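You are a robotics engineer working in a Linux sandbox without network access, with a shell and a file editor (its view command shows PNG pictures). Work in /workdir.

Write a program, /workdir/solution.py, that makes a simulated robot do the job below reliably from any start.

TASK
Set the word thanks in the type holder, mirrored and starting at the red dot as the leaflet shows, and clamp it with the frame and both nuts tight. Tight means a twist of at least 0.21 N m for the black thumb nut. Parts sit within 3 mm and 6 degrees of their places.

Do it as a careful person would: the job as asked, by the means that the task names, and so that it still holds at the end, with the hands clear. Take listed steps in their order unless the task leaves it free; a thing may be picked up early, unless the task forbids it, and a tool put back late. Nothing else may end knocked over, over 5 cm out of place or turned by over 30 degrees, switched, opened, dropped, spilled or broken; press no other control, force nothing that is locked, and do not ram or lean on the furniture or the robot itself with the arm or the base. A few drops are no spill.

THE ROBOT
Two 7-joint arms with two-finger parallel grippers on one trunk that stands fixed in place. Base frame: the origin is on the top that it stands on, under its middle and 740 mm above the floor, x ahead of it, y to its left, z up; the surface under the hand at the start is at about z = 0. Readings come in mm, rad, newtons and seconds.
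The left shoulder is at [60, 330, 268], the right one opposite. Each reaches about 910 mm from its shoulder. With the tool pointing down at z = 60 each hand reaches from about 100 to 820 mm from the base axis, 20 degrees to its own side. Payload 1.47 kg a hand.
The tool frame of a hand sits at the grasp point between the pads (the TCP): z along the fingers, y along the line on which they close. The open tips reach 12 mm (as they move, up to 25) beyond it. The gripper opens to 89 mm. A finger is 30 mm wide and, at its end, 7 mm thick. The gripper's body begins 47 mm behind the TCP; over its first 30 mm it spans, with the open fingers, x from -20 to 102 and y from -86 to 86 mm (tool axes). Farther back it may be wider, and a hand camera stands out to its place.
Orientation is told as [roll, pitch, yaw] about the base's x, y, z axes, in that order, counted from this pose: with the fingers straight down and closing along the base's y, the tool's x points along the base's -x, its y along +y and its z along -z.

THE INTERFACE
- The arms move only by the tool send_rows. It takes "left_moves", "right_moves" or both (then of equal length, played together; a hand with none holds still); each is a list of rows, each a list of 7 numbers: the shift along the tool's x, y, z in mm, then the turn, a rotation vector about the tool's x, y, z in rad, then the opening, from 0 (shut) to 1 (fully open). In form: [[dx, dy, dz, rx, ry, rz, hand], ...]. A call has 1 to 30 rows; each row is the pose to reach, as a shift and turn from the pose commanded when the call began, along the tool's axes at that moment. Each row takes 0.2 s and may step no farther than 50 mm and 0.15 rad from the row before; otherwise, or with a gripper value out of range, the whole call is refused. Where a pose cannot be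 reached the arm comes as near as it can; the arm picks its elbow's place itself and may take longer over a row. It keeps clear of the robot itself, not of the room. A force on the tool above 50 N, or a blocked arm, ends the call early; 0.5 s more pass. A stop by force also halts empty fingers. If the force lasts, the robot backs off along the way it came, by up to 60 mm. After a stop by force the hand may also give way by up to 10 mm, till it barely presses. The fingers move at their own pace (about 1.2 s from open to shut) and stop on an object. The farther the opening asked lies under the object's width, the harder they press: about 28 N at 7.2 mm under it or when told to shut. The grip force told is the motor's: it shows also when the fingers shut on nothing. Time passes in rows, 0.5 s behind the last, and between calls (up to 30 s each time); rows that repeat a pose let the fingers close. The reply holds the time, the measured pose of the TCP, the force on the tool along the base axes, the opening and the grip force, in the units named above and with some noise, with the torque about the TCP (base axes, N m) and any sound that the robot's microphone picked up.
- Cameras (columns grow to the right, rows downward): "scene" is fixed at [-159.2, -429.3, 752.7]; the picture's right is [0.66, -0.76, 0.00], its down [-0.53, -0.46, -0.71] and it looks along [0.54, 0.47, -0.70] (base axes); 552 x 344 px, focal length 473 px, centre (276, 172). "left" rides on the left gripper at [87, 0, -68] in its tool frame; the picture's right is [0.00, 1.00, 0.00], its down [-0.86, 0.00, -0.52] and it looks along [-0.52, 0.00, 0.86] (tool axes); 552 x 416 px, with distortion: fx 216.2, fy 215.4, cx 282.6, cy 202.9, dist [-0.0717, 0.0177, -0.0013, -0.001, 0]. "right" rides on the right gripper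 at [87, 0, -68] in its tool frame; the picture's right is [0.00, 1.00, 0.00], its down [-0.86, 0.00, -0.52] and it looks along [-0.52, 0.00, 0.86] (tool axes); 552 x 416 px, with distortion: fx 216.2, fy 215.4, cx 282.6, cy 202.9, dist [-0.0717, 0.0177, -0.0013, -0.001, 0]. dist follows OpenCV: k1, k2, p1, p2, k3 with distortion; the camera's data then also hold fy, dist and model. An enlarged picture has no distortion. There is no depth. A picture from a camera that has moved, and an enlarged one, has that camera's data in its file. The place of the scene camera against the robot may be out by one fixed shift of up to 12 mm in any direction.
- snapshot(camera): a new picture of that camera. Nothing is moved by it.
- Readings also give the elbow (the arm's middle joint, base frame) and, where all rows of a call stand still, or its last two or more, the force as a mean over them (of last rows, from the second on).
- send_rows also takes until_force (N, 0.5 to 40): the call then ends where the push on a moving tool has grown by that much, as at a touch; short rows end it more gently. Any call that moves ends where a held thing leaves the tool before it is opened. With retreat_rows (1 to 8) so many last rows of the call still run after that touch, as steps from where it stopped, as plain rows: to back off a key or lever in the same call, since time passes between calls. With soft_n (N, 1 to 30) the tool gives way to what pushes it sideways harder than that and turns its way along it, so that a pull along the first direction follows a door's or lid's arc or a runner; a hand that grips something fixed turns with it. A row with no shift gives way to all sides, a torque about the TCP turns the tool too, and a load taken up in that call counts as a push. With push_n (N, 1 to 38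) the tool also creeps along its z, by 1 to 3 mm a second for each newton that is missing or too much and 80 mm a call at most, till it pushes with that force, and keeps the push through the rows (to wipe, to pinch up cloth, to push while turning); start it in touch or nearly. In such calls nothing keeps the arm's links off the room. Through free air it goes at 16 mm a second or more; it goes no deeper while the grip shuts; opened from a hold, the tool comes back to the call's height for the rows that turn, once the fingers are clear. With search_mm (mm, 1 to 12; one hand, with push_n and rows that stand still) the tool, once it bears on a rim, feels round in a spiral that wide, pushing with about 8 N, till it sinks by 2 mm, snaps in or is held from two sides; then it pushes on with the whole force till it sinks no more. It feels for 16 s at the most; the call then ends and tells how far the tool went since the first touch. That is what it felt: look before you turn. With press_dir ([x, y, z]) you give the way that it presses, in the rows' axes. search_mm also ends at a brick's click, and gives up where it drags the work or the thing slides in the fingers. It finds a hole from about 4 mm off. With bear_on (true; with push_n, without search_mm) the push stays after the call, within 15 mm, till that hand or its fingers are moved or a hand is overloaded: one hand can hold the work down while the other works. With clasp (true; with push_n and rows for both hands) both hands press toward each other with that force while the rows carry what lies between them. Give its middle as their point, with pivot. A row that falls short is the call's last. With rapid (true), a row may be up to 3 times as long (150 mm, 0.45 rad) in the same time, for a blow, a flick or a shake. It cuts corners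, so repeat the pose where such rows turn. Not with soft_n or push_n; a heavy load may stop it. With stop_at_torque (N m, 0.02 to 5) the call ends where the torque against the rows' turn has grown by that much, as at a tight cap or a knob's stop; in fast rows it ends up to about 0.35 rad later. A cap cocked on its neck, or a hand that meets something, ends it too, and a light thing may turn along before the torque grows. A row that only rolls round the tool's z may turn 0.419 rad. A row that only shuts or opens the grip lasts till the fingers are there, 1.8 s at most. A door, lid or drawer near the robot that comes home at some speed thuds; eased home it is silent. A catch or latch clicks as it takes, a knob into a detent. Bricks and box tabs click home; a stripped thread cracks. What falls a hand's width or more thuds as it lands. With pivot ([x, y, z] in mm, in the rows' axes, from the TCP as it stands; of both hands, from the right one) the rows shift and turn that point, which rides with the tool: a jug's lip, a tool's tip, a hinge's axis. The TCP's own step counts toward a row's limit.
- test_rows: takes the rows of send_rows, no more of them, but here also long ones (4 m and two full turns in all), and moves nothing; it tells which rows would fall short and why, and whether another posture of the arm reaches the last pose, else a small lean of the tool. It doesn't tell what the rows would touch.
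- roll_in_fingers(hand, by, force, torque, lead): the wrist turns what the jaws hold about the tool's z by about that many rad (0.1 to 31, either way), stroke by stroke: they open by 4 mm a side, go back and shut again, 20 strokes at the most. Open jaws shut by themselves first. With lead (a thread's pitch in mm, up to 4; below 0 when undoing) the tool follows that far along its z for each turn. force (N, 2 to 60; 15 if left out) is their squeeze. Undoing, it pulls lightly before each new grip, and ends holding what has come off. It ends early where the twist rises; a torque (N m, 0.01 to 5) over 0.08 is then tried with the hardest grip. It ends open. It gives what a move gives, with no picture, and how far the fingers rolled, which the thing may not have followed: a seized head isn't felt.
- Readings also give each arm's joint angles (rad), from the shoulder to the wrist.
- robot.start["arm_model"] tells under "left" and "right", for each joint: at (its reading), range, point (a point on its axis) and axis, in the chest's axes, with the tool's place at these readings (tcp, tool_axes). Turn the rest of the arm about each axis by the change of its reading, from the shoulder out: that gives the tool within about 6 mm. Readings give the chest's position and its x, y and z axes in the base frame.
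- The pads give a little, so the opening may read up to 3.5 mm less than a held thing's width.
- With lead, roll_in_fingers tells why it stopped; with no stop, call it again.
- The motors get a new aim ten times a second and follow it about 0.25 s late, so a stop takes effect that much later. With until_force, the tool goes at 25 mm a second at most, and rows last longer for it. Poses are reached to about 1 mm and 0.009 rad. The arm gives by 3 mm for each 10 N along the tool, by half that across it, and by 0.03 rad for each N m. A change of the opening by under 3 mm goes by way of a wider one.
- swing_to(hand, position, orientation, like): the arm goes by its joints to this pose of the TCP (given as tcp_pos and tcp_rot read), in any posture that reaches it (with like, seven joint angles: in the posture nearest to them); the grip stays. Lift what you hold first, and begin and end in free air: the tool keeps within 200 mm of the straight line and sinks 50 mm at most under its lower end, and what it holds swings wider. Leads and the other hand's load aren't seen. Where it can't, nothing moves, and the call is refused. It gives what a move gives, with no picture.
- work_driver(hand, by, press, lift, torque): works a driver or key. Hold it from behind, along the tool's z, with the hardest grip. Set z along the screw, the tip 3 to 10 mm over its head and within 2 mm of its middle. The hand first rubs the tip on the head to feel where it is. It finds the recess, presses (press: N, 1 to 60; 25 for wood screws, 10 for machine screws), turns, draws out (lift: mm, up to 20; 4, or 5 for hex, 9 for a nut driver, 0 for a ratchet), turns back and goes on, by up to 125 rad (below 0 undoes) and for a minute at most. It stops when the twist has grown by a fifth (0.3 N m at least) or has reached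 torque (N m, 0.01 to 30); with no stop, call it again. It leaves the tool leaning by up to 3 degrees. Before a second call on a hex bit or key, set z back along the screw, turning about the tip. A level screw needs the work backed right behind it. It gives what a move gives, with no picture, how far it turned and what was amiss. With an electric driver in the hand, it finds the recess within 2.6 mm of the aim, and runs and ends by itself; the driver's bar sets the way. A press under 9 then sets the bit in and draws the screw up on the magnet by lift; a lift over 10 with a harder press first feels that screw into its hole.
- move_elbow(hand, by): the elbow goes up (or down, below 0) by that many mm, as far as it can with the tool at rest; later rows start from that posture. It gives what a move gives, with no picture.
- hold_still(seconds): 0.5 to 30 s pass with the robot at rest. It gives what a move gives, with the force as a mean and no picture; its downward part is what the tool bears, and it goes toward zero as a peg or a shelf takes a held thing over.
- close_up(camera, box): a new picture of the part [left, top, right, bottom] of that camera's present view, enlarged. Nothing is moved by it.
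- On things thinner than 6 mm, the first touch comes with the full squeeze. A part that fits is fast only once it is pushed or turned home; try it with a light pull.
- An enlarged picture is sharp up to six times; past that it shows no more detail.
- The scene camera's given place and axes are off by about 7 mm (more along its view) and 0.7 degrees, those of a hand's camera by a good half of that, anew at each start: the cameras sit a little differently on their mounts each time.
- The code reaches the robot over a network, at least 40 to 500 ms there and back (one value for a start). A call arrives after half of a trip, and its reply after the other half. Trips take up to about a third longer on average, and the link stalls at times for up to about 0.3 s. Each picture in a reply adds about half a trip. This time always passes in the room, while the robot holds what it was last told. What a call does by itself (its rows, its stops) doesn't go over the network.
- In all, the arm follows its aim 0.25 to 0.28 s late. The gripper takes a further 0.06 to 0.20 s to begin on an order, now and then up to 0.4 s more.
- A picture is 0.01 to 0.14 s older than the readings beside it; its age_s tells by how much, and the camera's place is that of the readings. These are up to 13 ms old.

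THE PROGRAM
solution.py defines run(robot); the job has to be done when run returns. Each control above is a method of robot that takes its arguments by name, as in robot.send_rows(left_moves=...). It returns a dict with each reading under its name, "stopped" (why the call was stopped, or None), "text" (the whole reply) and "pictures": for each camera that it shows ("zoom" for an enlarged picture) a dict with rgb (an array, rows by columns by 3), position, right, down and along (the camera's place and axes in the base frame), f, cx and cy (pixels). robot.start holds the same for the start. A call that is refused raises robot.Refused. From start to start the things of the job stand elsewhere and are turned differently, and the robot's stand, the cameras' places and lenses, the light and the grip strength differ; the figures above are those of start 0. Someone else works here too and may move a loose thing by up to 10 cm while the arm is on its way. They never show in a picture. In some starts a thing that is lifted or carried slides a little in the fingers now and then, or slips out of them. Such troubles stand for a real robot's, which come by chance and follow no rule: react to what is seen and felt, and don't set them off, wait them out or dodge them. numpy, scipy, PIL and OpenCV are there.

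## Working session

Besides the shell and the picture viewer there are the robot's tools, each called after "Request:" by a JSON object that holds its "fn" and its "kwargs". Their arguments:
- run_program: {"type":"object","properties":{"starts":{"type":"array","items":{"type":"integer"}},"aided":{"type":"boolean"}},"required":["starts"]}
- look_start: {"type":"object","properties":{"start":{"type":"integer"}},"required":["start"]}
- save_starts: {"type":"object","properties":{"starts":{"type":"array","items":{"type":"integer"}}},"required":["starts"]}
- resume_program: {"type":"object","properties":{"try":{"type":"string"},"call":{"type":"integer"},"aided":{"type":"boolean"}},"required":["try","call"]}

Start 0 reads:
clock: 0.0
left_tcp_pos: [382.7, 83.0, 284.7]
left_tcp_rot: [0.0, 0.0, 0.0]
left_force: [-0.2, 1.0, -1.0]
left_wrist_torque: [0.02, -0.01, -0.05]
left_finger_gap: 88.8
left_grip_force: 0.0
left_joint angles: [0.728, -0.243, -0.068, 2.131, -0.017, 1.253, -2.473]
left_elbow: [47.6, 345.5, 564.3]
right_tcp_pos: [409.4, -215.9, 325.8]
right_tcp_rot: [0.0, 0.0, 0.0]
right_force: [1.4, -0.3, -0.9]
right_wrist_torque: [0.0, -0.03, -0.02]
right_finger_gap: 88.6
right_grip_force: 0.0
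right_joint angles: [1.37, -0.602, -0.787, 2.114, -0.415, 1.487, -2.426]
right_elbow: [71.0, -468.6, 530.0]
chest position: [-0.0, 0.1, 267.9]
chest axes: [[1.0, 0.0004, 0.0], [-0.0004, 1.0, 0.0], [0.0, 0.0, 1.0]]
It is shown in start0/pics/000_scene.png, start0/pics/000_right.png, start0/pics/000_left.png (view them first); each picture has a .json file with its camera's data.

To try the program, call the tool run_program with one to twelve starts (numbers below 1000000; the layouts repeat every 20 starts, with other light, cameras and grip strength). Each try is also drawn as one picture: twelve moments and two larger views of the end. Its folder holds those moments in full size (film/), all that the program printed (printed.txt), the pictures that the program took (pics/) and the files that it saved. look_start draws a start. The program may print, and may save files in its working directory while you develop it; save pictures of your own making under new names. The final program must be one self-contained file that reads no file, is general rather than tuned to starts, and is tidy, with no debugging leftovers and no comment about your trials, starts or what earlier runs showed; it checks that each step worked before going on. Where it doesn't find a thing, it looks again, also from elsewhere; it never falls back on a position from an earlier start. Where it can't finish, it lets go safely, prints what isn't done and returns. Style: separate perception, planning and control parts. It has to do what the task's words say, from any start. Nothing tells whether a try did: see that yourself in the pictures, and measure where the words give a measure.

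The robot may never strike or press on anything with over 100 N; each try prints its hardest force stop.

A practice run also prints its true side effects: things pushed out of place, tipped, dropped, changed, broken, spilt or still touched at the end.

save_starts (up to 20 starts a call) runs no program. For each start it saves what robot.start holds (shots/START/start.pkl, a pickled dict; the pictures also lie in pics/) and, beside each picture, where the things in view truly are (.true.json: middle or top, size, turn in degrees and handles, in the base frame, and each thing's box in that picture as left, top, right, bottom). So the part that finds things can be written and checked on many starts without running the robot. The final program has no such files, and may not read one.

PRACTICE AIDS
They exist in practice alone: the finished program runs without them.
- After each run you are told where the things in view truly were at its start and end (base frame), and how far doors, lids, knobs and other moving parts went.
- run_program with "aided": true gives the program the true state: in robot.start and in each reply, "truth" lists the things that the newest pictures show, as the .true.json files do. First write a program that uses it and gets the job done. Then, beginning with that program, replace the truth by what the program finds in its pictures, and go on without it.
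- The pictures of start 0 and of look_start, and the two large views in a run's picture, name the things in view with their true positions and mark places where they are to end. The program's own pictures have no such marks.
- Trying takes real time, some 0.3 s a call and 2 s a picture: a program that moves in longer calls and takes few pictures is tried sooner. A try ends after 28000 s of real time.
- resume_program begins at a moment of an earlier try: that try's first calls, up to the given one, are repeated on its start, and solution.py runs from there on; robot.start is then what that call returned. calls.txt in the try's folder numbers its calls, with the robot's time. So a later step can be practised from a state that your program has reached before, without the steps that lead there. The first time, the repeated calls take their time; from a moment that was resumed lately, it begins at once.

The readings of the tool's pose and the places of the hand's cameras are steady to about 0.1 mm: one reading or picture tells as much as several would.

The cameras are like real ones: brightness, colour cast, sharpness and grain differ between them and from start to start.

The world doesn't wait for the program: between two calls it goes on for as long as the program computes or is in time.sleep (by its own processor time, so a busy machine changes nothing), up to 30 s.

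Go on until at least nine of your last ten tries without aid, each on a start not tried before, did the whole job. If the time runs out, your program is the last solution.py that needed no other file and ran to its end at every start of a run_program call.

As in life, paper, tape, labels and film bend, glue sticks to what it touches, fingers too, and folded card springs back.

```bash
cd /workdir; ls -laR . | head -50; for f in start0/pics/*.json; do echo $f; cat $f; echo; done; nproc; free -g
```

```text
.:
total 16
drwxr-xr-x  4 agent agent 4096 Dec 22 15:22 .
drwxr-xr-x 22 root  root  4096 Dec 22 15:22 ..
drwxr-xr-x  2 agent agent 4096 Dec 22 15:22 pics
drwxr-xr-x  3 agent agent 4096 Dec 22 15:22 start0

./pics:
total 8
drwxr-xr-x 2 agent agent 4096 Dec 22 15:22 .
drwxr-xr-x 4 agent agent 4096 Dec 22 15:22 ..

./start0:
total 12
drwxr-xr-x 3 agent agent 4096 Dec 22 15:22 .
drwxr-xr-x 4 agent agent 4096 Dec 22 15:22 ..
drwxr-xr-x 2 agent agent 4096 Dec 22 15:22 pics

./start0/pics:
total 904
drwxr-xr-x 2 agent agent   4096 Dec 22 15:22 .
drwxr-xr-x 3 agent agent   4096 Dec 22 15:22 ..
-rw-r--r-- 1 agent agent    268 Jan  1  1970 000_left.json
-rw-r--r-- 1 agent agent 286775 Jan  1  1970 000_left.png
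-rw-r--r-- 1 agent agent    273 Jan  1  1970 000_right.json
-rw-r--r-- 1 agent agent 287346 Jan  1  1970 000_right.png
-rw-r--r-- 1 agent agent    196 Jan  1  1970 000_scene.json
-rw-r--r-- 1 agent agent 320147 Jan  1  1970 000_scene.png
start0/pics/000_left.json
{"position": [297.7, 82.1, 352.9], "right": [-0.0009, 1.0, 0.0016], "down": [0.8556, -0.0, 0.5175], "along": [0.5175, 0.0018, -0.8556], "f": 216.2, "cx": 282.6, "cy": 202.9, "fy": 215.4, "dist": [-0.0717, 0.0177, -0.0013, -0.001, 0], "model": "radial", "age_s": 0.029}
start0/pics/000_right.json
{"position": [321.6, -215.9, 394.1], "right": [-0.0008, 1.0, 0.0016], "down": [0.8554, -0.0001, 0.5181], "along": [0.5181, 0.0018, -0.8554], "f": 216.2, "cx": 282.6, "cy": 202.9, "fy": 215.4, "dist": [-0.0717, 0.0177, -0.0013, -0.001, 0], "model": "radial", "age_s": 0.031}
start0/pics/000_scene.json
{"position": [-159.2, -429.3, 752.7], "right": [0.6552, -0.7555, 0.0], "down": [-0.5319, -0.4612, -0.7102], "along": [0.5366, 0.4653, -0.704], "f": 472.6, "cx": 276.0, "cy": 172.0, "age_s": 0.048}
2
               total        used        free      shared  buff/cache   available
Mem:               3           0           3           0           0           3
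Swap:              0           0           0
```

View /workdir/start0/pics/000_scene.png

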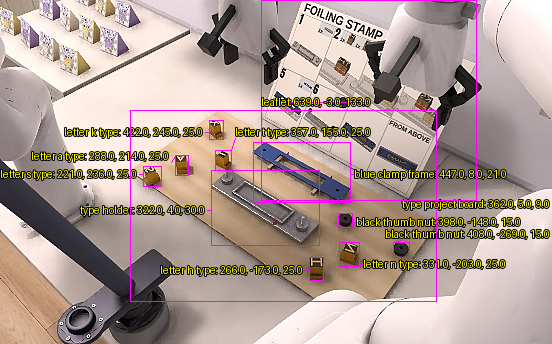

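View /workdir/start0/pics/000_right.png

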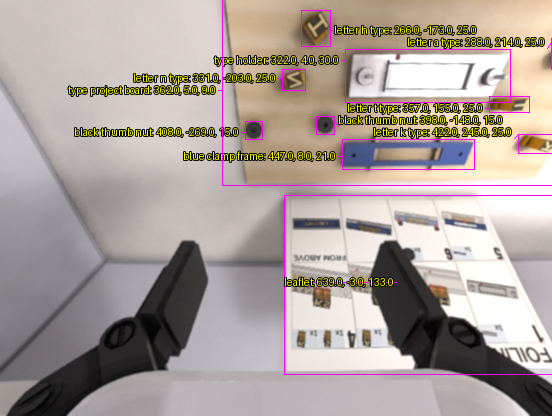

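View /workdir/start0/pics/000_left.png

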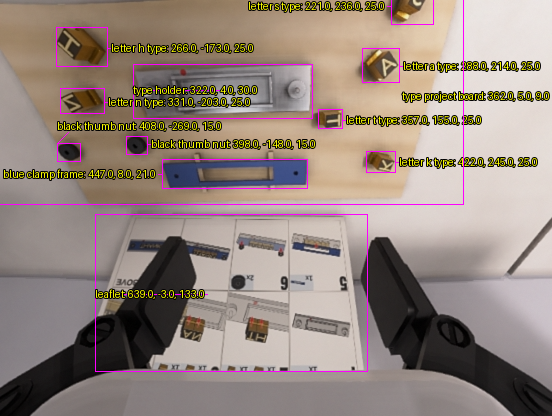

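Request:
{"fn": "save_starts", "kwargs": {"starts": [0,1,2,3,4,5,6,7,8,9,10,11,12,13,14,15,16,17,18,19]}}

```text
shots/0: start.pkl, pics/000_scene.true.json, pics/000_right.true.json, pics/000_left.true.json
shots/1: start.pkl, pics/000_scene.true.json, pics/000_right.true.json, pics/000_left.true.json
shots/2: start.pkl, pics/000_scene.true.json, pics/000_right.true.json, pics/000_left.true.json
shots/3: start.pkl, pics/000_scene.true.json, pics/000_right.true.json, pics/000_left.true.json
shots/4: start.pkl, pics/000_scene.true.json, pics/000_right.true.json, pics/000_left.true.json
shots/5: start.pkl, pics/000_scene.true.json, pics/000_right.true.json, pics/000_left.true.json
shots/6: start.pkl, pics/000_scene.true.json, pics/000_right.true.json, pics/000_left.true.json
shots/7: start.pkl, pics/000_scene.true.json, pics/000_right.true.json, pics/000_left.true.json
shots/8: start.pkl, pics/000_scene.true.json, pics/000_right.true.json, pics/000_left.true.json
shots/9: start.pkl, pics/000_scene.true.json, pics/000_right.true.json, pics/000_left.true.json
shots/10: start.pkl, pics/000_scene.true.json, pics/000_right.true.json, pics/000_left.true.json
shots/11: start.pkl, pics/000_scene.true.json, pics/000_right.true.json, pics/000_left.true.json
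shots/12: start.pkl, pics/000_scene.true.json, pics/000_right.true.json, pics/000_left.true.json
shots/13: start.pkl, pics/000_scene.true.json, pics/000_right.true.json, pics/000_left.true.json
shots/14: start.pkl, pics/000_scene.true.json, pics/000_right.true.json, pics/000_left.true.json
shots/15: start.pkl, pics/000_scene.true.json, pics/000_right.true.json, pics/000_left.true.json
shots/16: start.pkl, pics/000_scene.true.json, pics/000_right.true.json, pics/000_left.true.json
shots/17: start.pkl, pics/000_scene.true.json, pics/000_right.true.json, pics/000_left.true.json
shots/18: start.pkl, pics/000_scene.true.json, pics/000_right.true.json, pics/000_left.true.json
shots/19: start.pkl, pics/000_scene.true.json, pics/000_right.true.json, pics/000_left.true.json
```

Request:
{"fn": "look_start", "kwargs": {"start": 1}}

```text
clock: 0.0
left_tcp_pos: [384.7, 73.6, 341.4]
left_tcp_rot: [0.0, 0.0, 0.0]
left_force: [0.1, 0.6, -0.4]
left_wrist_torque: [-0.02, 0.0, 0.03]
left_finger_gap: 89.0
left_grip_force: 0.1
left_joint angles: [0.696, -0.22, -0.024, 1.948, -0.005, 1.412, -2.468]
left_elbow: [49.6, 336.7, 563.1]
right_tcp_pos: [384.8, -256.9, 290.2]
right_tcp_rot: [0.0, 0.0, 0.002]
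right_force: [1.2, -0.2, -0.9]
right_wrist_torque: [0.0, -0.01, -0.01]
right_finger_gap: 88.8
right_grip_force: 0.1
right_joint angles: [1.272, -0.771, -0.766, 2.299, -0.508, 1.468, -2.417]
right_elbow: [44.1, -509.5, 504.8]
chest position: [0.1, -0.1, 268.1]
chest axes: [[1.0, 0.0004, 0.0], [-0.0004, 1.0, 0.0], [0.0, 0.0, 1.0]]
pictures: runs/002_start1/pics/000_scene.png, runs/002_start1/pics/000_right.png, runs/002_start1/pics/000_left.png
```

```bash
cd /workdir; ls shots/0 shots/0/pics; cat shots/0/pics/000_scene.true.json; echo; python3 -c "
import pickle
d=pickle.load(open('shots/0/start.pkl','rb'))
for k,v in d.items():
    if k=='pictures':
        for c,p in v.items(): print(c,{a:(b if a!='rgb' else b.shape) for a,b in p.items()})
    else: print(k,repr(v))
"; python3 -V; pip list 2>/dev/null
```

```text
shots/0:
pics
start.pkl

shots/0/pics:
000_left.json
000_left.png
000_left.true.json
000_right.json
000_right.png
000_right.true.json
000_scene.json
000_scene.png
000_scene.true.json
{"time_s": 0.0, "things": [{"name": "type holder", "centre": [322.0, 4.0, 30.0], "size": [240.0, 60.0, 43.0], "yaw": -88.0, "tilt": 0, "foot_top_z": [8.0, 51.0], "box": [211, 170, 319, 245]}, {"name": "letter t type", "centre": [357.0, 155.0, 25.0], "size": [18.0, 32.0, 34.0], "yaw": 7.0, "tilt": 0, "foot_top_z": [8.0, 42.0], "box": [215, 150, 231, 170]}, {"name": "letter h type", "centre": [266.0, -173.0, 25.0], "size": [24.0, 32.0, 34.0], "yaw": 129.0, "tilt": 0, "foot_top_z": [8.0, 42.0], "box": [309, 257, 323, 280]}, {"name": "letter a type", "centre": [288.0, 214.0, 25.0], "size": [22.0, 32.0, 34.0], "yaw": 137.0, "tilt": 0, "foot_top_z": [8.0, 42.0], "box": [175, 155, 188, 175]}, {"name": "letter n type", "centre": [331.0, -203.0, 25.0], "size": [21.0, 32.0, 34.0], "yaw": 18.0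, "tilt": 0, "foot_top_z": [8.0, 42.0], "box": [339, 242, 359, 266]}, {"name": "letter k type", "centre": [422.0, 245.0, 25.0], "size": [20.0, 32.0, 34.0], "yaw": -11.0, "tilt": 0, "foot_top_z": [8.0, 42.0], "box": [209, 120, 223, 139]}, {"name": "letter s type", "centre": [221.0, 236.0, 25.0], "size": [16.0, 32.0, 34.0], "yaw": -110.0, "tilt": 0, "foot_top_z": [8.0, 42.0], "box": [143, 166, 161, 186]}, {"name": "blue clamp frame", "centre": [447.0, 8.0, 21.0], "size": [236.0, 44.0, 5.0], "yaw": -88.0, "tilt": 0, "foot_top_z": [18.0, 23.0], "box": [253, 142, 350, 202]}, {"name": "black thumb nut", "centre": [398.0, -148.0, 15.0], "size": [28.0, 28.0, 14.0], "yaw": 16.0, "tilt": 0, "foot_top_z": [8.0, 22.0], "box": [338, 213, 352, 227]}, {"name": "black thumb nut", "centre": [408.0, -269.0, 15.0], "size": [28.0, 28.0, 14.0], "yaw": -13.0, "tilt": 0, "foot_top_z": [8.0, 22.0], "box": [393, 242, 409, 257]}, {"name": "type project board", "centre": [362.0, 5.0, 9.0], "size": [600.0, 290.0, 18.0], "yaw": -88.0, "tilt": 0, "foot_top_z": [0.0, 18.0], "box": [130, 110, 436, 301]}, {"name": "leaflet", "centre": [639.0, -3.0, 133.0], "size": [420.0, 193.0, 265.0], "yaw": -90.0, "tilt": 0, "foot_top_z": [0.0, 265.0], "box": [261, 0, 476, 200]}]}
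stopped None
text 'clock: 0.0\nleft_tcp_pos: [382.7, 83.0, 284.7]\nleft_tcp_rot: [0.0, 0.0, 0.0]\nleft_force: [-0.2, 1.0, -1.0]\nleft_wrist_torque: [0.02, -0.01, -0.05]\nleft_finger_gap: 88.8\nleft_grip_force: 0.0\nleft_joint angles: [0.728, -0.243, -0.068, 2.131, -0.017, 1.253, -2.473]\nleft_elbow: [47.6, 345.5, 564.3]\nright_tcp_pos: [409.4, -215.9, 325.8]\nright_tcp_rot: [0.0, 0.0, 0.0]\nright_force: [1.4, -0.3, -0.9]\nright_wrist_torque: [0.0, -0.03, -0.02]\nright_finger_gap: 88.6\nright_grip_force: 0.0\nright_joint angles: [1.37, -0.602, -0.787, 2.114, -0.415, 1.487, -2.426]\nright_elbow: [71.0, -468.6, 530.0]\nchest position: [-0.0, 0.1, 267.9]\nchest axes: [[1.0, 0.0004, 0.0], [-0.0004, 1.0, 0.0], [0.0, 0.0, 1.0]]'
clock 0.0
left_tcp_pos [382.7, 83.0, 284.7]
left_tcp_rot [0.0, 0.0, 0.0]
left_force [-0.2, 1.0, -1.0]
left_wrist_torque [0.02, -0.01, -0.05]
left_finger_gap 88.8
left_grip_force 0.0
left_joint angles [0.728, -0.243, -0.068, 2.131, -0.017, 1.253, -2.473]
left_elbow [47.6, 345.5, 564.3]
right_tcp_pos [409.4, -215.9, 325.8]
right_tcp_rot [0.0, 0.0, 0.0]
right_force [1.4, -0.3, -0.9]
right_wrist_torque [0.0, -0.03, -0.02]
right_finger_gap 88.6
right_grip_force 0.0
right_joint angles [1.37, -0.602, -0.787, 2.114, -0.415, 1.487, -2.426]
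right_elbow [71.0, -468.6, 530.0]
chest position [-0.0, 0.1, 267.9]
chest axes [[1.0, 0.0004, 0.0], [-0.0004, 1.0, 0.0], [0.0, 0.0, 1.0]]
scene {'position': array([-159.2, -429.3,  752.7]), 'right': array([ 0.6552, -0.7555,  0.    ]), 'down': array([-0.5319, -0.4612, -0.7102]), 'along': array([ 0.5366,  0.4653, -0.704 ]), 'f': 472.6, 'cx': 276.0, 'cy': 172.0, 'age_s': 0.048, 'rgb': (344, 552, 3)}
right {'position': array([ 321.6, -215.9,  394.1]), 'right': array([-8.0e-04,  1.0e+00,  1.6e-03]), 'down': array([ 8.554e-01, -1.000e-04,  5.181e-01]), 'along': array([ 0.5181,  0.0018, -0.8554]), 'f': 216.2, 'cx': 282.6, 'cy': 202.9, 'fy': 215.4, 'dist': array([-0.0717,  0.0177, -0.0013, -0.001 ,  0.    ]), 'model': 'radial', 'age_s': 0.031, 'rgb': (416, 552, 3)}
left {'position': array([297.7,  82.1, 352.9]), 'right': array([-9.0e-04,  1.0e+00,  1.6e-03]), 'down': array([ 0.8556, -0.    ,  0.5175]), 'along': array([ 0.5175,  0.0018, -0.8556]), 'f': 216.2, 'cx': 282.6, 'cy': 202.9, 'fy': 215.4, 'dist': array([-0.0717,  0.0177, -0.0013, -0.001 ,  0.    ]), 'model': 'radial', 'age_s': 0.029, 'rgb': (416, 552, 3)}
arm_model {'left': {'at': [0.72867, -0.24208, -0.06754, 2.1307, -0.0171, 1.25245, -2.47278], 'range': [[-3.05433, 3.05433], [-2.02458, 2.05949], [-3.05433, 3.05433], [-0.05236, 3.15905], [-3.05433, 3.05433], [-1.65806, 3.10669], [-3.05433, 3.05433]], 'point': [[60.0, 330.0, 0.0], [60.0, 330.0, 0.0], [7.6, 376.8, 284.5], [47.9, 345.5, 297.0], [323.1, 130.0, 263.4], [323.1, 130.0, 263.4], [382.7, 82.9, 166.4]], 'axis': [[0.0, 0.0, -1.0], [0.6659, 0.7461, 0.0], [0.1788, -0.1596, -0.9709], [0.6155, 0.788, -0.0162], [-0.7454, 0.5886, 0.313], [0.6197, 0.7848, 0.0], [0.0, 0.0, 1.0]], 'slides': [False, False, False, False, False, False, False], 'tcp': [382.7, 82.9, 16.6], 'tool_axes':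 [[-1.0, -0.0004, 0.0], [-0.0004, 1.0, 0.0], [0.0, 0.0, -1.0]]}, 'right': {'at': [1.37078, -0.60266, -0.78714, 2.11359, -0.41539, 1.48754, -2.42513], 'range': [[-3.05433, 3.05433], [-2.02458, 2.05949], [-3.05433, 3.05433], [-0.05236, 3.15905], [-3.05433, 3.05433], [-1.65806, 3.10669], [-3.05433, 3.05433]], 'point': [[60.0, -330.0, 0.0], [60.0, -330.0, 0.0], [27.0, -492.8, 241.4], [69.5, -470.2, 262.4], [351.9, -265.8, 304.7], [351.9, -265.8, 304.7], [409.2, -215.9, 207.7]], 'axis': [[0.0, 0.0, 1.0], [-0.9801, 0.1987, 0.0], [-0.1126, -0.5556, 0.8238], [-0.5759, 0.7121, 0.4015], [0.7515, 0.6545, -0.0829], [-0.6568, 0.7541, -0.0007], [0.0006, -0.0003, -1.0]], 'slides': [False, False, False, False, False, False, False], 'tcp': [409.3, -215.9, 57.9], 'tool_axes': [[-1.0, -0.0001, -0.0006], [-0.0001, 1.0, -0.0003], [0.0006, -0.0003, -1.0]]}}
Python 3.13.15
```

View /workdir/runs/002_start1/pics/000_scene.png

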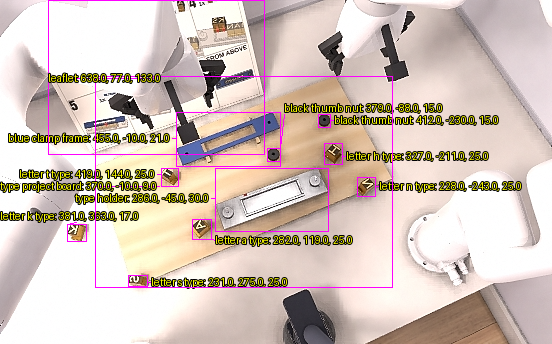

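```bash
cd /workdir; mkdir -p dev; cat > dev/survey.py <<'E'
import json,pickle,numpy as np,cv2
from PIL import Image
ims=[]
for s in range(20):
    d=pickle.load(open(f'shots/{s}/start.pkl','rb'))
    th={}
    for c in ['scene','left','right']:
        for t in json.load(open(f'shots/{s}/pics/000_{c}.true.json'))['things']:
            th[(t['name'],tuple(t.get('centre',t.get('top'))))]=t
    print('start',s,'scene',d['pictures']['scene']['position'],d['pictures']['scene']['f'],'L',d['left_tcp_pos'],'R',d['right_tcp_pos'],d['chest position'], d['pictures']['left']['f'], d['pictures']['right']['f'])
    for k,t in th.items(): print('   ',t['name'].ljust(20),k[1],t['size'],t['yaw'],t['tilt'],t['foot_top_z'])
    ims.append(d['pictures']['scene']['rgb'])
for j in range(0,20,6):
    a=ims[j:j+6]
    while len(a)<6:a.append(a[0]*0)
    Image.fromarray(np.vstack([np.hstack(a[i:i+2]) for i in (0,2,4)])).save(f'dev/scenes{j//6}.png')
E
python3 dev/survey.py; python3 -c "import cv2,scipy,numpy;print(cv2.__version__,scipy.__version__,numpy.__version__)"; python3 -c "import matplotlib"; fc-list | head
```

```text
start 0 scene [-159.2 -429.3  752.7] 472.6 L [382.7, 83.0, 284.7] R [409.4, -215.9, 325.8] [-0.0, 0.1, 267.9] 216.2 216.2
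    type holder          (322.0, 4.0, 30.0) [240.0, 60.0, 43.0] -88.0 0 [8.0, 51.0]
    letter t type        (357.0, 155.0, 25.0) [18.0, 32.0, 34.0] 7.0 0 [8.0, 42.0]
    letter h type        (266.0, -173.0, 25.0) [24.0, 32.0, 34.0] 129.0 0 [8.0, 42.0]
    letter a type        (288.0, 214.0, 25.0) [22.0, 32.0, 34.0] 137.0 0 [8.0, 42.0]
    letter n type        (331.0, -203.0, 25.0) [21.0, 32.0, 34.0] 18.0 0 [8.0, 42.0]
    letter k type        (422.0, 245.0, 25.0) [20.0, 32.0, 34.0] -11.0 0 [8.0, 42.0]
    letter s type        (221.0, 236.0, 25.0) [16.0, 32.0, 34.0] -110.0 0 [8.0, 42.0]
    blue clamp frame     (447.0, 8.0, 21.0) [236.0, 44.0, 5.0] -88.0 0 [18.0, 23.0]
    black thumb nut      (398.0, -148.0, 15.0) [28.0, 28.0, 14.0] 16.0 0 [8.0, 22.0]
    black thumb nut      (408.0, -269.0, 15.0) [28.0, 28.0, 14.0] -13.0 0 [8.0, 22.0]
    type project board   (362.0, 5.0, 9.0) [600.0, 290.0, 18.0] -88.0 0 [0.0, 18.0]
    leaflet              (639.0, -3.0, 133.0) [420.0, 193.0, 265.0] -90.0 0 [0.0, 265.0]
start 1 scene [-12.5  85.1 989. ] 472.6 L [384.7, 73.6, 341.4] R [384.8, -256.9, 290.2] [0.1, -0.1, 268.1] 216.2 216.2
    type holder          (286.0, -45.0, 30.0) [240.0, 60.0, 43.0] 88.0 0 [8.0, 51.0]
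    letter t type        (419.0, 144.0, 25.0) [18.0, 32.0, 34.0] -55.0 0 [8.0, 42.0]
    letter h type        (327.0, -211.0, 25.0) [24.0, 32.0, 34.0] 117.0 0 [8.0, 42.0]
    letter a type        (282.0, 119.0, 25.0) [22.0, 32.0, 34.0] 19.0 0 [8.0, 42.0]
    letter n type        (228.0, -243.0, 25.0) [21.0, 32.0, 34.0] 13.0 0 [8.0, 42.0]
    letter k type        (381.0, 363.0, 17.0) [20.0, 32.0, 34.0] -121.0 0 [0.0, 34.0]
    letter s type        (231.0, 275.0, 25.0) [16.0, 32.0, 34.0] 152.0 0 [8.0, 42.0]
    blue clamp frame     (455.0, -10.0, 21.0) [236.0, 44.0, 5.0] -90.0 0 [18.0, 23.0]
    black thumb nut      (379.0, -88.0, 15.0) [28.0, 28.0, 14.0] 99.0 0 [8.0, 22.0]
    black thumb nut      (412.0, -230.0, 15.0) [28.0, 28.0, 14.0] 166.0 0 [8.0, 22.0]
    type project board   (370.0, -10.0, 9.0) [600.0, 290.0, 18.0] -90.0 0 [0.0, 18.0]
    leaflet              (638.0, 77.0, 133.0) [420.0, 193.0, 265.0] -92.0 0 [0.0, 265.0]
start 2 scene [-75.1 -35.5 956.7] 462.9 L [380.1, 94.0, 305.4] R [374.8, -271.0, 303.5] [0.1, -0.1, 267.9] 216.2 216.2
    type holder          (345.0, -24.0, 30.0) [240.0, 60.0, 43.0] -95.0 0 [8.0, 51.0]
    letter t type        (409.0, 141.0, 25.0) [18.0, 32.0, 34.0] -63.0 0 [8.0, 42.0]
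    letter h type        (256.0, -187.0, 25.0) [24.0, 32.0, 34.0] 69.0 0 [8.0, 42.0]
    letter a type        (260.0, 213.0, 25.0) [22.0, 32.0, 34.0] -149.0 0 [8.0, 42.0]
    letter n type        (233.0, -286.0, 25.0) [21.0, 32.0, 34.0] 36.0 0 [8.0, 42.0]
    letter k type        (392.0, 263.0, 25.0) [20.0, 32.0, 34.0] 35.0 0 [8.0, 42.0]
    letter s type        (353.0, 327.0, 17.0) [16.0, 32.0, 34.0] 153.0 0 [0.0, 34.0]
    blue clamp frame     (455.0, -10.0, 21.0) [236.0, 44.0, 5.0] -90.0 0 [18.0, 23.0]
    black thumb nut      (432.0, -195.0, 15.0) [28.0, 28.0, 14.0] -155.0 0 [8.0, 22.0]
    black thumb nut      (397.0, -320.0, 11.0) [28.0, 28.0, 14.0] -2.0 27 [-2.0, 24.0]
    type project board   (370.0, -10.0, 9.0) [600.0, 290.0, 18.0] -90.0 0 [0.0, 18.0]
    leaflet              (635.0, -10.0, 133.0) [420.0, 193.0, 265.0] -90.0 0 [0.0, 265.0]
start 3 scene [ 25.  -47.2 993.2] 411.8 L [462.5, 17.0, 300.7] R [351.7, -300.8, 329.6] [-0.0, -0.1, 268.0] 216.2 216.2
    type holder          (230.0, -10.0, 30.0) [240.0, 60.0, 43.0] -90.0 0 [8.0, 51.0]
    letter t type        (281.0, 154.0, 25.0) [18.0, 32.0, 34.0] -48.0 0 [8.0, 42.0]
    letter h type        (254.0, -197.0, 25.0) [24.0, 32.0, 34.0] -131.0 0 [8.0, 42.0]
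    letter a type        (136.0, 112.0, 25.0) [22.0, 32.0, 34.0] -57.0 0 [8.0, 42.0]
    letter n type        (206.0, -339.0, 11.0) [21.0, 32.0, 34.0] -76.0 90 [0.0, 21.0]
    letter k type        (287.0, 261.0, 25.0) [20.0, 32.0, 34.0] 37.0 0 [8.0, 42.0]
    letter s type        (193.0, 227.0, 25.0) [16.0, 32.0, 34.0] -22.0 0 [8.0, 42.0]
    blue clamp frame     (355.0, -10.0, 21.0) [236.0, 44.0, 5.0] -90.0 0 [18.0, 23.0]
    black thumb nut      (300.0, -195.0, 15.0) [28.0, 28.0, 14.0] 90.0 0 [8.0, 22.0]
    black thumb nut      (280.0, -387.0, 7.0) [28.0, 28.0, 14.0] -124.0 0 [0.0, 14.0]
    leaflet              (538.0, -53.0, 133.0) [420.0, 193.0, 265.0] -89.0 0 [0.0, 265.0]
    type project board   (270.0, -10.0, 9.0) [600.0, 290.0, 18.0] -90.0 0 [0.0, 18.0]
start 4 scene [  52.7 -252.   979.5] 410.6 L [449.0, 111.5, 267.4] R [379.0, -265.3, 337.5] [0.2, -0.1, 267.7] 216.2 216.2
    type holder          (379.0, -21.0, 30.0) [240.0, 60.0, 43.0] 93.0 0 [8.0, 51.0]
    letter t type        (431.0, 133.0, 25.0) [18.0, 32.0, 34.0] -53.0 0 [8.0, 42.0]
    letter h type        (243.0, -215.0, 25.0) [24.0, 32.0, 34.0] -27.0 0 [8.0, 42.0]
    letter a type        (274.0, 74.0, 25.0) [22.0, 32.0, 34.0] -103.0 0 [8.0, 42.0]
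    letter n type        (235.0, -275.0, 25.0) [21.0, 32.0, 34.0] -114.0 0 [8.0, 42.0]
    letter k type        (395.0, 186.0, 25.0) [20.0, 32.0, 34.0] -29.0 0 [8.0, 42.0]
    letter s type        (281.0, 239.0, 25.0) [16.0, 32.0, 34.0] -131.0 0 [8.0, 42.0]
    blue clamp frame     (459.0, -14.0, 21.0) [236.0, 44.0, 5.0] -90.0 0 [18.0, 23.0]
    black thumb nut      (433.0, -214.0, 15.0) [28.0, 28.0, 14.0] 166.0 0 [8.0, 22.0]
    black thumb nut      (416.0, -387.0, 7.0) [28.0, 28.0, 14.0] 99.0 0 [0.0, 14.0]
    leaflet              (641.0, -1.0, 133.0) [420.0, 193.0, 265.0] -90.0 0 [0.0, 265.0]
    type project board   (374.0, -14.0, 9.0) [600.0, 290.0, 18.0] -90.0 0 [0.0, 18.0]
start 5 scene [ 108.4   -8.  1014.7] 378.4 L [462.5, -20.1, 307.9] R [464.7, -405.8, 296.2] [-0.0, -0.1, 268.1] 216.2 216.2
    type holder          (209.0, -113.0, 28.0) [240.0, 60.0, 43.0] -120.0 5 [0.0, 57.0]
    letter t type        (385.0, 96.0, 25.0) [18.0, 32.0, 34.0] 144.0 0 [8.0, 42.0]
    letter h type        (339.0, -250.0, 25.0) [24.0, 32.0, 34.0] -156.0 0 [8.0, 42.0]
    letter a type        (294.0, 117.0, 25.0) [22.0, 32.0, 34.0] -36.0 0 [8.0, 42.0]
    letter n type        (251.0, -304.0, 25.0) [21.0, 32.0, 34.0] 60.0 0 [8.0, 42.0]
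    letter k type        (360.0, 158.0, 25.0) [20.0, 32.0, 34.0] 47.0 0 [8.0, 42.0]
    letter s type        (414.0, 246.0, 17.0) [16.0, 32.0, 34.0] -91.0 0 [0.0, 34.0]
    blue clamp frame     (455.0, -110.0, 21.0) [236.0, 44.0, 5.0] -90.0 0 [18.0, 23.0]
    black thumb nut      (390.0, -255.0, 15.0) [28.0, 28.0, 14.0] 106.0 0 [8.0, 22.0]
    black thumb nut      (365.0, -347.0, 15.0) [28.0, 28.0, 14.0] 81.0 0 [8.0, 22.0]
    leaflet              (635.0, -125.0, 133.0) [420.0, 193.0, 265.0] -91.0 0 [0.0, 265.0]
    type project board   (370.0, -110.0, 9.0) [600.0, 290.0, 18.0] -90.0 0 [0.0, 18.0]
start 6 scene [  22.1 -135.6  937.9] 315.6 L [359.1, 156.6, 330.7] R [412.2, -210.1, 302.0] [0.0, 0.1, 268.2] 216.2 216.2
    type holder          (244.0, 63.0, 30.0) [240.0, 60.0, 43.0] 105.0 0 [8.0, 51.0]
    letter t type        (345.0, 127.0, 25.0) [18.0, 32.0, 34.0] -102.0 0 [8.0, 42.0]
    letter h type        (144.0, -124.0, 12.0) [24.0, 32.0, 34.0] -9.0 90 [0.0, 24.0]
    letter a type        (189.0, 241.0, 25.0) [22.0, 32.0, 34.0] 134.0 0 [8.0, 42.0]
    letter n type        (273.0, -252.0, 25.0) [21.0, 32.0, 34.0] 76.0 0 [8.0, 42.0]
    letter k type        (375.0, 299.0, 25.0) [20.0, 32.0, 34.0] 38.0 0 [8.0, 42.0]
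    letter s type        (308.0, 311.0, 25.0) [16.0, 32.0, 34.0] -174.0 0 [8.0, 42.0]
    blue clamp frame     (405.0, 40.0, 21.0) [236.0, 44.0, 5.0] -90.0 0 [18.0, 23.0]
    black thumb nut      (350.0, -58.0, 15.0) [28.0, 28.0, 14.0] 90.0 0 [8.0, 22.0]
    black thumb nut      (338.0, -179.0, 15.0) [28.0, 28.0, 14.0] 148.0 0 [8.0, 22.0]
    type project board   (320.0, 40.0, 9.0) [600.0, 290.0, 18.0] -90.0 0 [0.0, 18.0]
    leaflet              (585.0, 40.0, 133.0) [420.0, 193.0, 265.0] -90.0 0 [0.0, 265.0]
start 7 scene [-131.8 -194.7 1268.3] 472.6 L [480.7, 129.3, 257.2] R [385.3, -256.4, 284.5] [0.1, 0.1, 268.0] 216.2 216.2
    type holder          (327.0, -30.0, 30.0) [240.0, 60.0, 43.0] -91.0 0 [8.0, 51.0]
    letter t type        (370.0, 173.0, 25.0) [18.0, 32.0, 34.0] 94.0 0 [8.0, 42.0]
    letter h type        (267.0, -185.0, 25.0) [24.0, 32.0, 34.0] -13.0 0 [8.0, 42.0]
    letter a type        (250.0, 57.0, 25.0) [22.0, 32.0, 34.0] -79.0 0 [8.0, 42.0]
    letter n type        (231.0, -245.0, 25.0) [21.0, 32.0, 34.0] 54.0 0 [8.0, 42.0]
    letter k type        (373.0, 248.0, 25.0) [20.0, 32.0, 34.0] -179.0 0 [8.0, 42.0]
    letter s type        (195.0, 249.0, 8.0) [16.0, 32.0, 34.0] -44.0 90 [0.0, 17.0]
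    blue clamp frame     (452.0, -32.0, 21.0) [236.0, 44.0, 5.0] -91.0 0 [18.0, 23.0]
    black thumb nut      (389.0, -111.0, 15.0) [28.0, 28.0, 14.0] -175.0 0 [8.0, 22.0]
    black thumb nut      (367.0, -273.0, 15.0) [28.0, 28.0, 14.0] -14.0 0 [8.0, 22.0]
    leaflet              (635.0, -10.0, 133.0) [420.0, 193.0, 265.0] -90.0 0 [0.0, 265.0]
    type project board   (367.0, -31.0, 9.0) [600.0, 290.0, 18.0] -91.0 0 [0.0, 18.0]
start 8 scene [  52.4   83.9 1039.3] 458.5 L [458.3, 323.9, 283.9] R [382.8, -83.2, 300.2] [0.0, 0.0, 268.1] 216.2 216.2
    type holder          (289.0, 126.0, 30.0) [240.0, 60.0, 43.0] 117.0 0 [8.0, 51.0]
    letter t type        (328.0, 288.0, 25.0) [18.0, 32.0, 34.0] 19.0 0 [8.0, 42.0]
    letter h type        (281.0, -37.0, 25.0) [24.0, 32.0, 34.0] 86.0 0 [8.0, 42.0]
    letter a type        (277.0, 291.0, 25.0) [22.0, 32.0, 34.0] 28.0 0 [8.0, 42.0]
    letter n type        (176.0, -251.0, 17.0) [21.0, 32.0, 34.0] -105.0 0 [0.0, 34.0]
    letter k type        (403.0, 332.0, 25.0) [20.0, 32.0, 34.0] 81.0 0 [8.0, 42.0]
    letter s type        (279.0, 375.0, 25.0) [16.0, 32.0, 34.0] -157.0 0 [8.0, 42.0]
    blue clamp frame     (453.0, 104.0, 21.0) [236.0, 44.0, 5.0] -89.0 0 [18.0, 23.0]
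    black thumb nut      (405.0, -116.0, 15.0) [28.0, 28.0, 14.0] 40.0 0 [8.0, 22.0]
    black thumb nut      (337.0, -266.0, 7.0) [28.0, 28.0, 14.0] -118.0 0 [0.0, 14.0]
    type project board   (368.0, 104.0, 9.0) [600.0, 290.0, 18.0] -89.0 0 [0.0, 18.0]
    leaflet              (640.0, 63.0, 133.0) [420.0, 193.0, 265.0] -89.0 0 [0.0, 265.0]
start 9 scene [ -3.7 876.  886.4] 472.6 L [458.5, 63.4, 227.2] R [420.2, -351.3, 295.6] [0.1, -0.1, 267.8] 216.2 216.2
    type holder          (211.0, -2.0, 27.0) [240.0, 60.0, 43.0] -93.0 10 [0.0, 55.0]
    letter t type        (399.0, 126.0, 25.0) [18.0, 32.0, 34.0] -73.0 0 [8.0, 42.0]
    letter h type        (363.0, -256.0, 25.0) [24.0, 32.0, 34.0] 162.0 0 [8.0, 42.0]
    letter a type        (323.0, 202.0, 25.0) [22.0, 32.0, 34.0] -104.0 0 [8.0, 42.0]
    letter n type        (288.0, -289.0, 25.0) [21.0, 32.0, 34.0] 169.0 0 [8.0, 42.0]
    letter k type        (388.0, 262.0, 25.0) [20.0, 32.0, 34.0] 31.0 0 [8.0, 42.0]
    letter s type        (310.0, 287.0, 25.0) [16.0, 32.0, 34.0] -74.0 0 [8.0, 42.0]
    blue clamp frame     (455.0, -10.0, 21.0) [236.0, 44.0, 5.0] -90.0 0 [18.0, 23.0]
    black thumb nut      (381.0, -145.0, 15.0) [28.0, 28.0, 14.0] -105.0 0 [8.0, 22.0]
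    black thumb nut      (422.0, -302.0, 15.0) [28.0, 28.0, 14.0] -75.0 0 [8.0, 22.0]
    leaflet              (635.0, 23.0, 133.0) [420.0, 193.0, 265.0] -89.0 0 [0.0, 265.0]
    type project board   (370.0, -10.0, 9.0) [600.0, 290.0, 18.0] -90.0 0 [0.0, 18.0]
start 10 scene [-193.   -47.1 1293.6] 472.6 L [350.3, 175.1, 329.4] R [444.2, -130.1, 289.4] [-0.0, -0.0, 268.0] 216.2 216.2
    type holder          (280.0, 90.0, 30.0) [240.0, 60.0, 43.0] -90.0 0 [8.0, 51.0]
    letter t type        (316.0, 335.0, 25.0) [18.0, 32.0, 34.0] -166.0 0 [8.0, 42.0]
    letter h type        (205.0, -86.0, 25.0) [24.0, 32.0, 34.0] 92.0 0 [8.0, 42.0]
    letter a type        (248.0, 315.0, 25.0) [22.0, 32.0, 34.0] 98.0 0 [8.0, 42.0]
    letter n type        (248.0, -178.0, 25.0) [21.0, 32.0, 34.0] -4.0 0 [8.0, 42.0]
    letter k type        (386.0, 443.0, 17.0) [20.0, 32.0, 34.0] -111.0 0 [0.0, 34.0]
    letter s type        (212.0, 372.0, 25.0) [16.0, 32.0, 34.0] -32.0 0 [8.0, 42.0]
    blue clamp frame     (405.0, 90.0, 21.0) [236.0, 44.0, 5.0] -90.0 0 [18.0, 23.0]
    black thumb nut      (350.0, -35.0, 15.0) [28.0, 28.0, 14.0] -70.0 0 [8.0, 22.0]
    black thumb nut      (373.0, -195.0, 15.0) [28.0, 28.0, 14.0] 10.0 0 [8.0, 22.0]
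    leaflet              (584.0, 17.0, 133.0) [420.0, 193.0, 265.0] -88.0 0 [0.0, 265.0]
    type project board   (320.0, 90.0, 9.0) [600.0, 290.0, 18.0] -90.0 0 [0.0, 18.0]
start 11 scene [  86.  -126.7 1000.4] 426.3 L [509.6, 54.5, 350.8] R [364.3, -381.5, 317.7] [-0.1, -0.0, 268.0] 216.2 216.2
    type holder          (263.0, -64.0, 30.0) [240.0, 60.0, 43.0] -136.0 0 [8.0, 51.0]
    letter t type        (349.0, 184.0, 25.0) [18.0, 32.0, 34.0] -145.0 0 [8.0, 42.0]
    letter h type        (273.0, -205.0, 25.0) [24.0, 32.0, 34.0] -136.0 0 [8.0, 42.0]
    letter a type        (255.0, 135.0, 25.0) [22.0, 32.0, 34.0] -77.0 0 [8.0, 42.0]
    letter n type        (222.0, -244.0, 25.0) [21.0, 32.0, 34.0] -24.0 0 [8.0, 42.0]
    letter k type        (357.0, 319.0, 17.0) [20.0, 32.0, 34.0] 15.0 0 [0.0, 34.0]
    letter s type        (236.0, 208.0, 25.0) [16.0, 32.0, 34.0] 164.0 0 [8.0, 42.0]
    blue clamp frame     (440.0, -14.0, 21.0) [236.0, 44.0, 5.0] -91.0 0 [18.0, 23.0]
    black thumb nut      (383.0, -198.0, 15.0) [28.0, 28.0, 14.0] 89.0 0 [8.0, 22.0]
    black thumb nut      (407.0, -273.0, 15.0) [28.0, 28.0, 14.0] 89.0 0 [8.0, 22.0]
    leaflet              (631.0, 70.0, 133.0) [420.0, 193.0, 265.0] -90.0 0 [0.0, 265.0]
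    type project board   (356.0, -13.0, 9.0) [600.0, 290.0, 18.0] -91.0 0 [0.0, 18.0]
start 12 scene [ 119.1 -155.7  987.4] 330.4 L [378.1, 101.7, 289.5] R [396.9, -238.1, 282.3] [-0.1, 0.1, 267.9] 216.2 216.2
    type holder          (215.0, 25.0, 28.0) [240.0, 60.0, 43.0] -96.0 9 [0.0, 56.0]
    letter t type        (372.0, 137.0, 25.0) [18.0, 32.0, 34.0] -109.0 0 [8.0, 42.0]
    letter h type        (331.0, -177.0, 25.0) [24.0, 32.0, 34.0] -77.0 0 [8.0, 42.0]
    letter a type        (261.0, 208.0, 25.0) [22.0, 32.0, 34.0] -103.0 0 [8.0, 42.0]
    letter n type        (218.0, -243.0, 22.0) [21.0, 32.0, 34.0] 116.0 18 [0.0, 44.0]
    letter k type        (395.0, 350.0, 17.0) [20.0, 32.0, 34.0] 155.0 0 [0.0, 34.0]
    letter s type        (275.0, 322.0, 17.0) [16.0, 32.0, 34.0] -103.0 0 [0.0, 34.0]
    blue clamp frame     (458.0, -17.0, 21.0) [236.0, 44.0, 5.0] -89.0 0 [18.0, 23.0]
    black thumb nut      (439.0, -190.0, 15.0) [28.0, 28.0, 14.0] 14.0 0 [8.0, 22.0]
    black thumb nut      (378.0, -278.0, 15.0) [28.0, 28.0, 14.0] 105.0 0 [8.0, 22.0]
    type project board   (373.0, -18.0, 9.0) [600.0, 290.0, 18.0] -89.0 0 [0.0, 18.0]
    leaflet              (635.0, -10.0, 133.0) [420.0, 193.0, 265.0] -90.0 0 [0.0, 265.0]
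start 13 scene [  71.1  -10.8 1017. ] 385.0 L [400.6, 231.9, 274.5] R [450.5, -105.4, 279.7] [0.0, 0.1, 268.0] 216.2 216.2
    type holder          (239.0, 105.0, 30.0) [240.0, 60.0, 43.0] 139.0 0 [8.0, 51.0]
    letter t type        (381.0, 262.0, 25.0) [18.0, 32.0, 34.0] -58.0 0 [8.0, 42.0]
    letter h type        (202.0, -61.0, 25.0) [24.0, 32.0, 34.0] 76.0 0 [8.0, 42.0]
    letter a type        (317.0, 294.0, 25.0) [22.0, 32.0, 34.0] 51.0 0 [8.0, 42.0]
    letter n type        (303.0, -143.0, 25.0) [21.0, 32.0, 34.0] -159.0 0 [8.0, 42.0]
    letter k type        (388.0, 339.0, 25.0) [20.0, 32.0, 34.0] 12.0 0 [8.0, 42.0]
    letter s type        (208.0, 448.0, 17.0) [16.0, 32.0, 34.0] -109.0 0 [0.0, 34.0]
    blue clamp frame     (405.0, 90.0, 21.0) [236.0, 44.0, 5.0] -90.0 0 [18.0, 23.0]
    black thumb nut      (380.0, -103.0, 15.0) [28.0, 28.0, 14.0] 66.0 0 [8.0, 22.0]
    black thumb nut      (381.0, -182.0, 15.0) [28.0, 28.0, 14.0] 8.0 0 [8.0, 22.0]
    leaflet              (588.0, 69.0, 133.0) [420.0, 193.0, 265.0] -91.0 0 [0.0, 265.0]
    type project board   (320.0, 90.0, 9.0) [600.0, 290.0, 18.0] -90.0 0 [0.0, 18.0]
start 14 scene [-42.5  14.9 946.3] 355.2 L [462.3, -16.8, 314.5] R [361.2, -381.5, 357.4] [0.1, 0.0, 267.9] 216.2 216.2
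    type holder          (220.0, -108.0, 29.0) [240.0, 60.0, 43.0] -57.0 5 [0.0, 58.0]
    letter t type        (395.0, 107.0, 25.0) [18.0, 32.0, 34.0] 84.0 0 [8.0, 42.0]
    letter h type        (272.0, -259.0, 25.0) [24.0, 32.0, 34.0] 6.0 0 [8.0, 42.0]
    letter a type        (187.0, 132.0, 11.0) [22.0, 32.0, 34.0] 163.0 90 [0.0, 23.0]
    letter n type        (277.0, -310.0, 25.0) [21.0, 32.0, 34.0] 171.0 0 [8.0, 42.0]
    letter k type        (424.0, 145.0, 25.0) [20.0, 32.0, 34.0] -94.0 0 [8.0, 42.0]
    letter s type        (201.0, 195.0, 8.0) [16.0, 32.0, 34.0] -34.0 90 [0.0, 17.0]
    blue clamp frame     (455.0, -110.0, 21.0) [236.0, 44.0, 5.0] -90.0 0 [18.0, 23.0]
    black thumb nut      (383.0, -216.0, 15.0) [28.0, 28.0, 14.0] -133.0 0 [8.0, 22.0]
    black thumb nut      (358.0, -280.0, 15.0) [28.0, 28.0, 14.0] 50.0 0 [8.0, 22.0]
    leaflet              (630.0, -47.0, 133.0) [420.0, 193.0, 265.0] -89.0 0 [0.0, 265.0]
    type project board   (370.0, -110.0, 9.0) [600.0, 290.0, 18.0] -90.0 0 [0.0, 18.0]
start 15 scene [-313.3 1245.2 1022.8] 472.6 L [383.3, 80.7, 323.0] R [410.1, -214.2, 327.3] [-0.0, 0.0, 268.0] 216.2 216.2
    type holder          (280.0, 40.0, 30.0) [240.0, 60.0, 43.0] -90.0 0 [8.0, 51.0]
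    letter t type        (341.0, 167.0, 25.0) [18.0, 32.0, 34.0] 50.0 0 [8.0, 42.0]
    letter h type        (320.0, -125.0, 25.0) [24.0, 32.0, 34.0] 30.0 0 [8.0, 42.0]
    letter a type        (218.0, 233.0, 25.0) [22.0, 32.0, 34.0] 28.0 0 [8.0, 42.0]
    letter n type        (324.0, -335.0, 17.0) [21.0, 32.0, 34.0] -125.0 0 [0.0, 34.0]
    letter k type        (377.0, 290.0, 25.0) [20.0, 32.0, 34.0] -63.0 0 [8.0, 42.0]
    letter s type        (195.0, 306.0, 25.0) [16.0, 32.0, 34.0] 92.0 0 [8.0, 42.0]
    blue clamp frame     (405.0, 40.0, 21.0) [236.0, 44.0, 5.0] -90.0 0 [18.0, 23.0]
    black thumb nut      (378.0, -165.0, 15.0) [28.0, 28.0, 14.0] 163.0 0 [8.0, 22.0]
    black thumb nut      (373.0, -270.0, 11.0) [28.0, 28.0, 14.0] 50.0 28 [-4.0, 26.0]
    leaflet              (584.0, 78.0, 133.0) [420.0, 193.0, 265.0] -89.0 0 [0.0, 265.0]
    type project board   (320.0, 40.0, 9.0) [600.0, 290.0, 18.0] -90.0 0 [0.0, 18.0]
start 16 scene [-84.5  -9.1 773.5] 283.3 L [462.8, 0.7, 305.7] R [347.1, -352.3, 357.5] [-0.0, -0.0, 268.0] 216.2 216.2
    type holder          (306.0, -122.0, 30.0) [240.0, 60.0, 43.0] -57.0 0 [8.0, 51.0]
    letter t type        (400.0, 43.0, 25.0) [18.0, 32.0, 34.0] 119.0 0 [8.0, 42.0]
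    letter h type        (295.0, -275.0, 25.0) [24.0, 32.0, 34.0] 140.0 0 [8.0, 42.0]
    letter a type        (267.0, 26.0, 25.0) [22.0, 32.0, 34.0] 63.0 0 [8.0, 42.0]
    letter n type        (239.0, -361.0, 25.0) [21.0, 32.0, 34.0] 24.0 0 [8.0, 42.0]
    letter k type        (376.0, 139.0, 25.0) [20.0, 32.0, 34.0] 167.0 0 [8.0, 42.0]
    letter s type        (338.0, 124.0, 25.0) [16.0, 32.0, 34.0] 16.0 0 [8.0, 42.0]
    blue clamp frame     (455.0, -110.0, 21.0) [236.0, 44.0, 5.0] -90.0 0 [18.0, 23.0]
    black thumb nut      (430.0, -267.0, 15.0) [28.0, 28.0, 14.0] -139.0 0 [8.0, 22.0]
    black thumb nut      (428.0, -420.0, 11.0) [28.0, 28.0, 14.0] 32.0 27 [-4.0, 26.0]
    leaflet              (635.0, -110.0, 133.0) [420.0, 193.0, 265.0] -90.0 0 [0.0, 265.0]
    type project board   (370.0, -110.0, 9.0) [600.0, 290.0, 18.0] -90.0 0 [0.0, 18.0]
start 17 scene [-33.1 -30.5 986. ] 417.4 L [387.2, 58.8, 292.4] R [356.1, -295.2, 357.4] [-0.1, -0.0, 267.9] 216.2 216.2
    type holder          (187.0, -2.0, 30.0) [240.0, 60.0, 43.0] 55.0 0 [8.0, 51.0]
    letter t type        (329.0, 173.0, 25.0) [18.0, 32.0, 34.0] 179.0 0 [8.0, 42.0]
    letter h type        (252.0, -171.0, 25.0) [24.0, 32.0, 34.0] 168.0 0 [8.0, 42.0]
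    letter a type        (269.0, 150.0, 25.0) [22.0, 32.0, 34.0] 73.0 0 [8.0, 42.0]
    letter n type        (195.0, -262.0, 25.0) [21.0, 32.0, 34.0] 25.0 0 [8.0, 42.0]
    letter k type        (308.0, 341.0, 17.0) [20.0, 32.0, 34.0] -62.0 0 [0.0, 34.0]
    letter s type        (292.0, 229.0, 25.0) [16.0, 32.0, 34.0] -47.0 0 [8.0, 42.0]
    blue clamp frame     (401.0, -18.0, 21.0) [236.0, 44.0, 5.0] -91.0 0 [18.0, 23.0]
    black thumb nut      (299.0, -242.0, 15.0) [28.0, 28.0, 14.0] 174.0 0 [8.0, 22.0]
    black thumb nut      (338.0, -293.0, 15.0) [28.0, 28.0, 14.0] 40.0 0 [8.0, 22.0]
    leaflet              (585.0, -10.0, 133.0) [420.0, 193.0, 265.0] -90.0 0 [0.0, 265.0]
    type project board   (316.0, -16.0, 9.0) [600.0, 290.0, 18.0] -91.0 0 [0.0, 18.0]
start 18 scene [  25.8  103.6 1000.2] 307.9 L [462.6, -6.0, 331.4] R [340.5, -355.8, 357.3] [0.0, -0.0, 267.9] 216.2 216.2
    type holder          (220.0, -23.0, 30.0) [240.0, 60.0, 43.0] 87.0 0 [8.0, 51.0]
    letter t type        (290.0, 184.0, 25.0) [18.0, 32.0, 34.0] -172.0 0 [8.0, 42.0]
    letter h type        (177.0, -216.0, 25.0) [24.0, 32.0, 34.0] 45.0 0 [8.0, 42.0]
    letter a type        (183.0, 211.0, 25.0) [22.0, 32.0, 34.0] -169.0 0 [8.0, 42.0]
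    letter n type        (227.0, -340.0, 17.0) [21.0, 32.0, 34.0] 164.0 0 [0.0, 34.0]
    letter k type        (288.0, 283.0, 25.0) [20.0, 32.0, 34.0] 83.0 0 [8.0, 42.0]
    letter s type        (97.0, 234.0, 8.0) [16.0, 32.0, 34.0] -162.0 90 [0.0, 17.0]
    blue clamp frame     (355.0, -10.0, 21.0) [236.0, 44.0, 5.0] -90.0 0 [18.0, 23.0]
    black thumb nut      (297.0, -154.0, 15.0) [28.0, 28.0, 14.0] 147.0 0 [8.0, 22.0]
    black thumb nut      (313.0, -244.0, 15.0) [28.0, 28.0, 14.0] 108.0 0 [8.0, 22.0]
    leaflet              (538.0, -62.0, 133.0) [420.0, 193.0, 265.0] -89.0 0 [0.0, 265.0]
    type project board   (270.0, -10.0, 9.0) [600.0, 290.0, 18.0] -90.0 0 [0.0, 18.0]
start 19 scene [ 47.3  59.9 987. ] 291.5 L [337.2, 198.7, 348.0] R [458.3, -64.2, 262.1] [-0.0, -0.0, 268.0] 216.2 216.2
    type holder          (182.0, 84.0, 30.0) [240.0, 60.0, 43.0] 50.0 0 [8.0, 51.0]
    letter t type        (324.0, 294.0, 25.0) [18.0, 32.0, 34.0] 125.0 0 [8.0, 42.0]
    letter h type        (106.0, -69.0, 21.0) [24.0, 32.0, 34.0] 117.0 17 [0.0, 42.0]
    letter a type        (137.0, 229.0, 25.0) [22.0, 32.0, 34.0] -58.0 0 [8.0, 42.0]
    letter n type        (116.0, -154.0, 23.0) [21.0, 32.0, 34.0] -100.0 23 [0.0, 45.0]
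    letter k type        (272.0, 363.0, 25.0) [20.0, 32.0, 34.0] 102.0 0 [8.0, 42.0]
    letter s type        (172.0, 349.0, 25.0) [16.0, 32.0, 34.0] -171.0 0 [8.0, 42.0]
    blue clamp frame     (355.0, 90.0, 21.0) [236.0, 44.0, 5.0] -90.0 0 [18.0, 23.0]
    black thumb nut      (265.0, -104.0, 15.0) [28.0, 28.0, 14.0] 86.0 0 [8.0, 22.0]
    black thumb nut      (241.0, -201.0, 15.0) [28.0, 28.0, 14.0] 167.0 0 [8.0, 22.0]
    leaflet              (542.0, 100.0, 133.0) [420.0, 193.0, 265.0] -90.0 0 [0.0, 265.0]
    type project board   (270.0, 90.0, 9.0) [600.0, 290.0, 18.0] -90.0 0 [0.0, 18.0]
4.12.0 1.16.1 2.3.5Traceback (most recent call last):
  File "<string>", line 1, in <module>
    import matplotlib
ModuleNotFoundError: No module named 'matplotlib'
bash: fc-list: command not found
```

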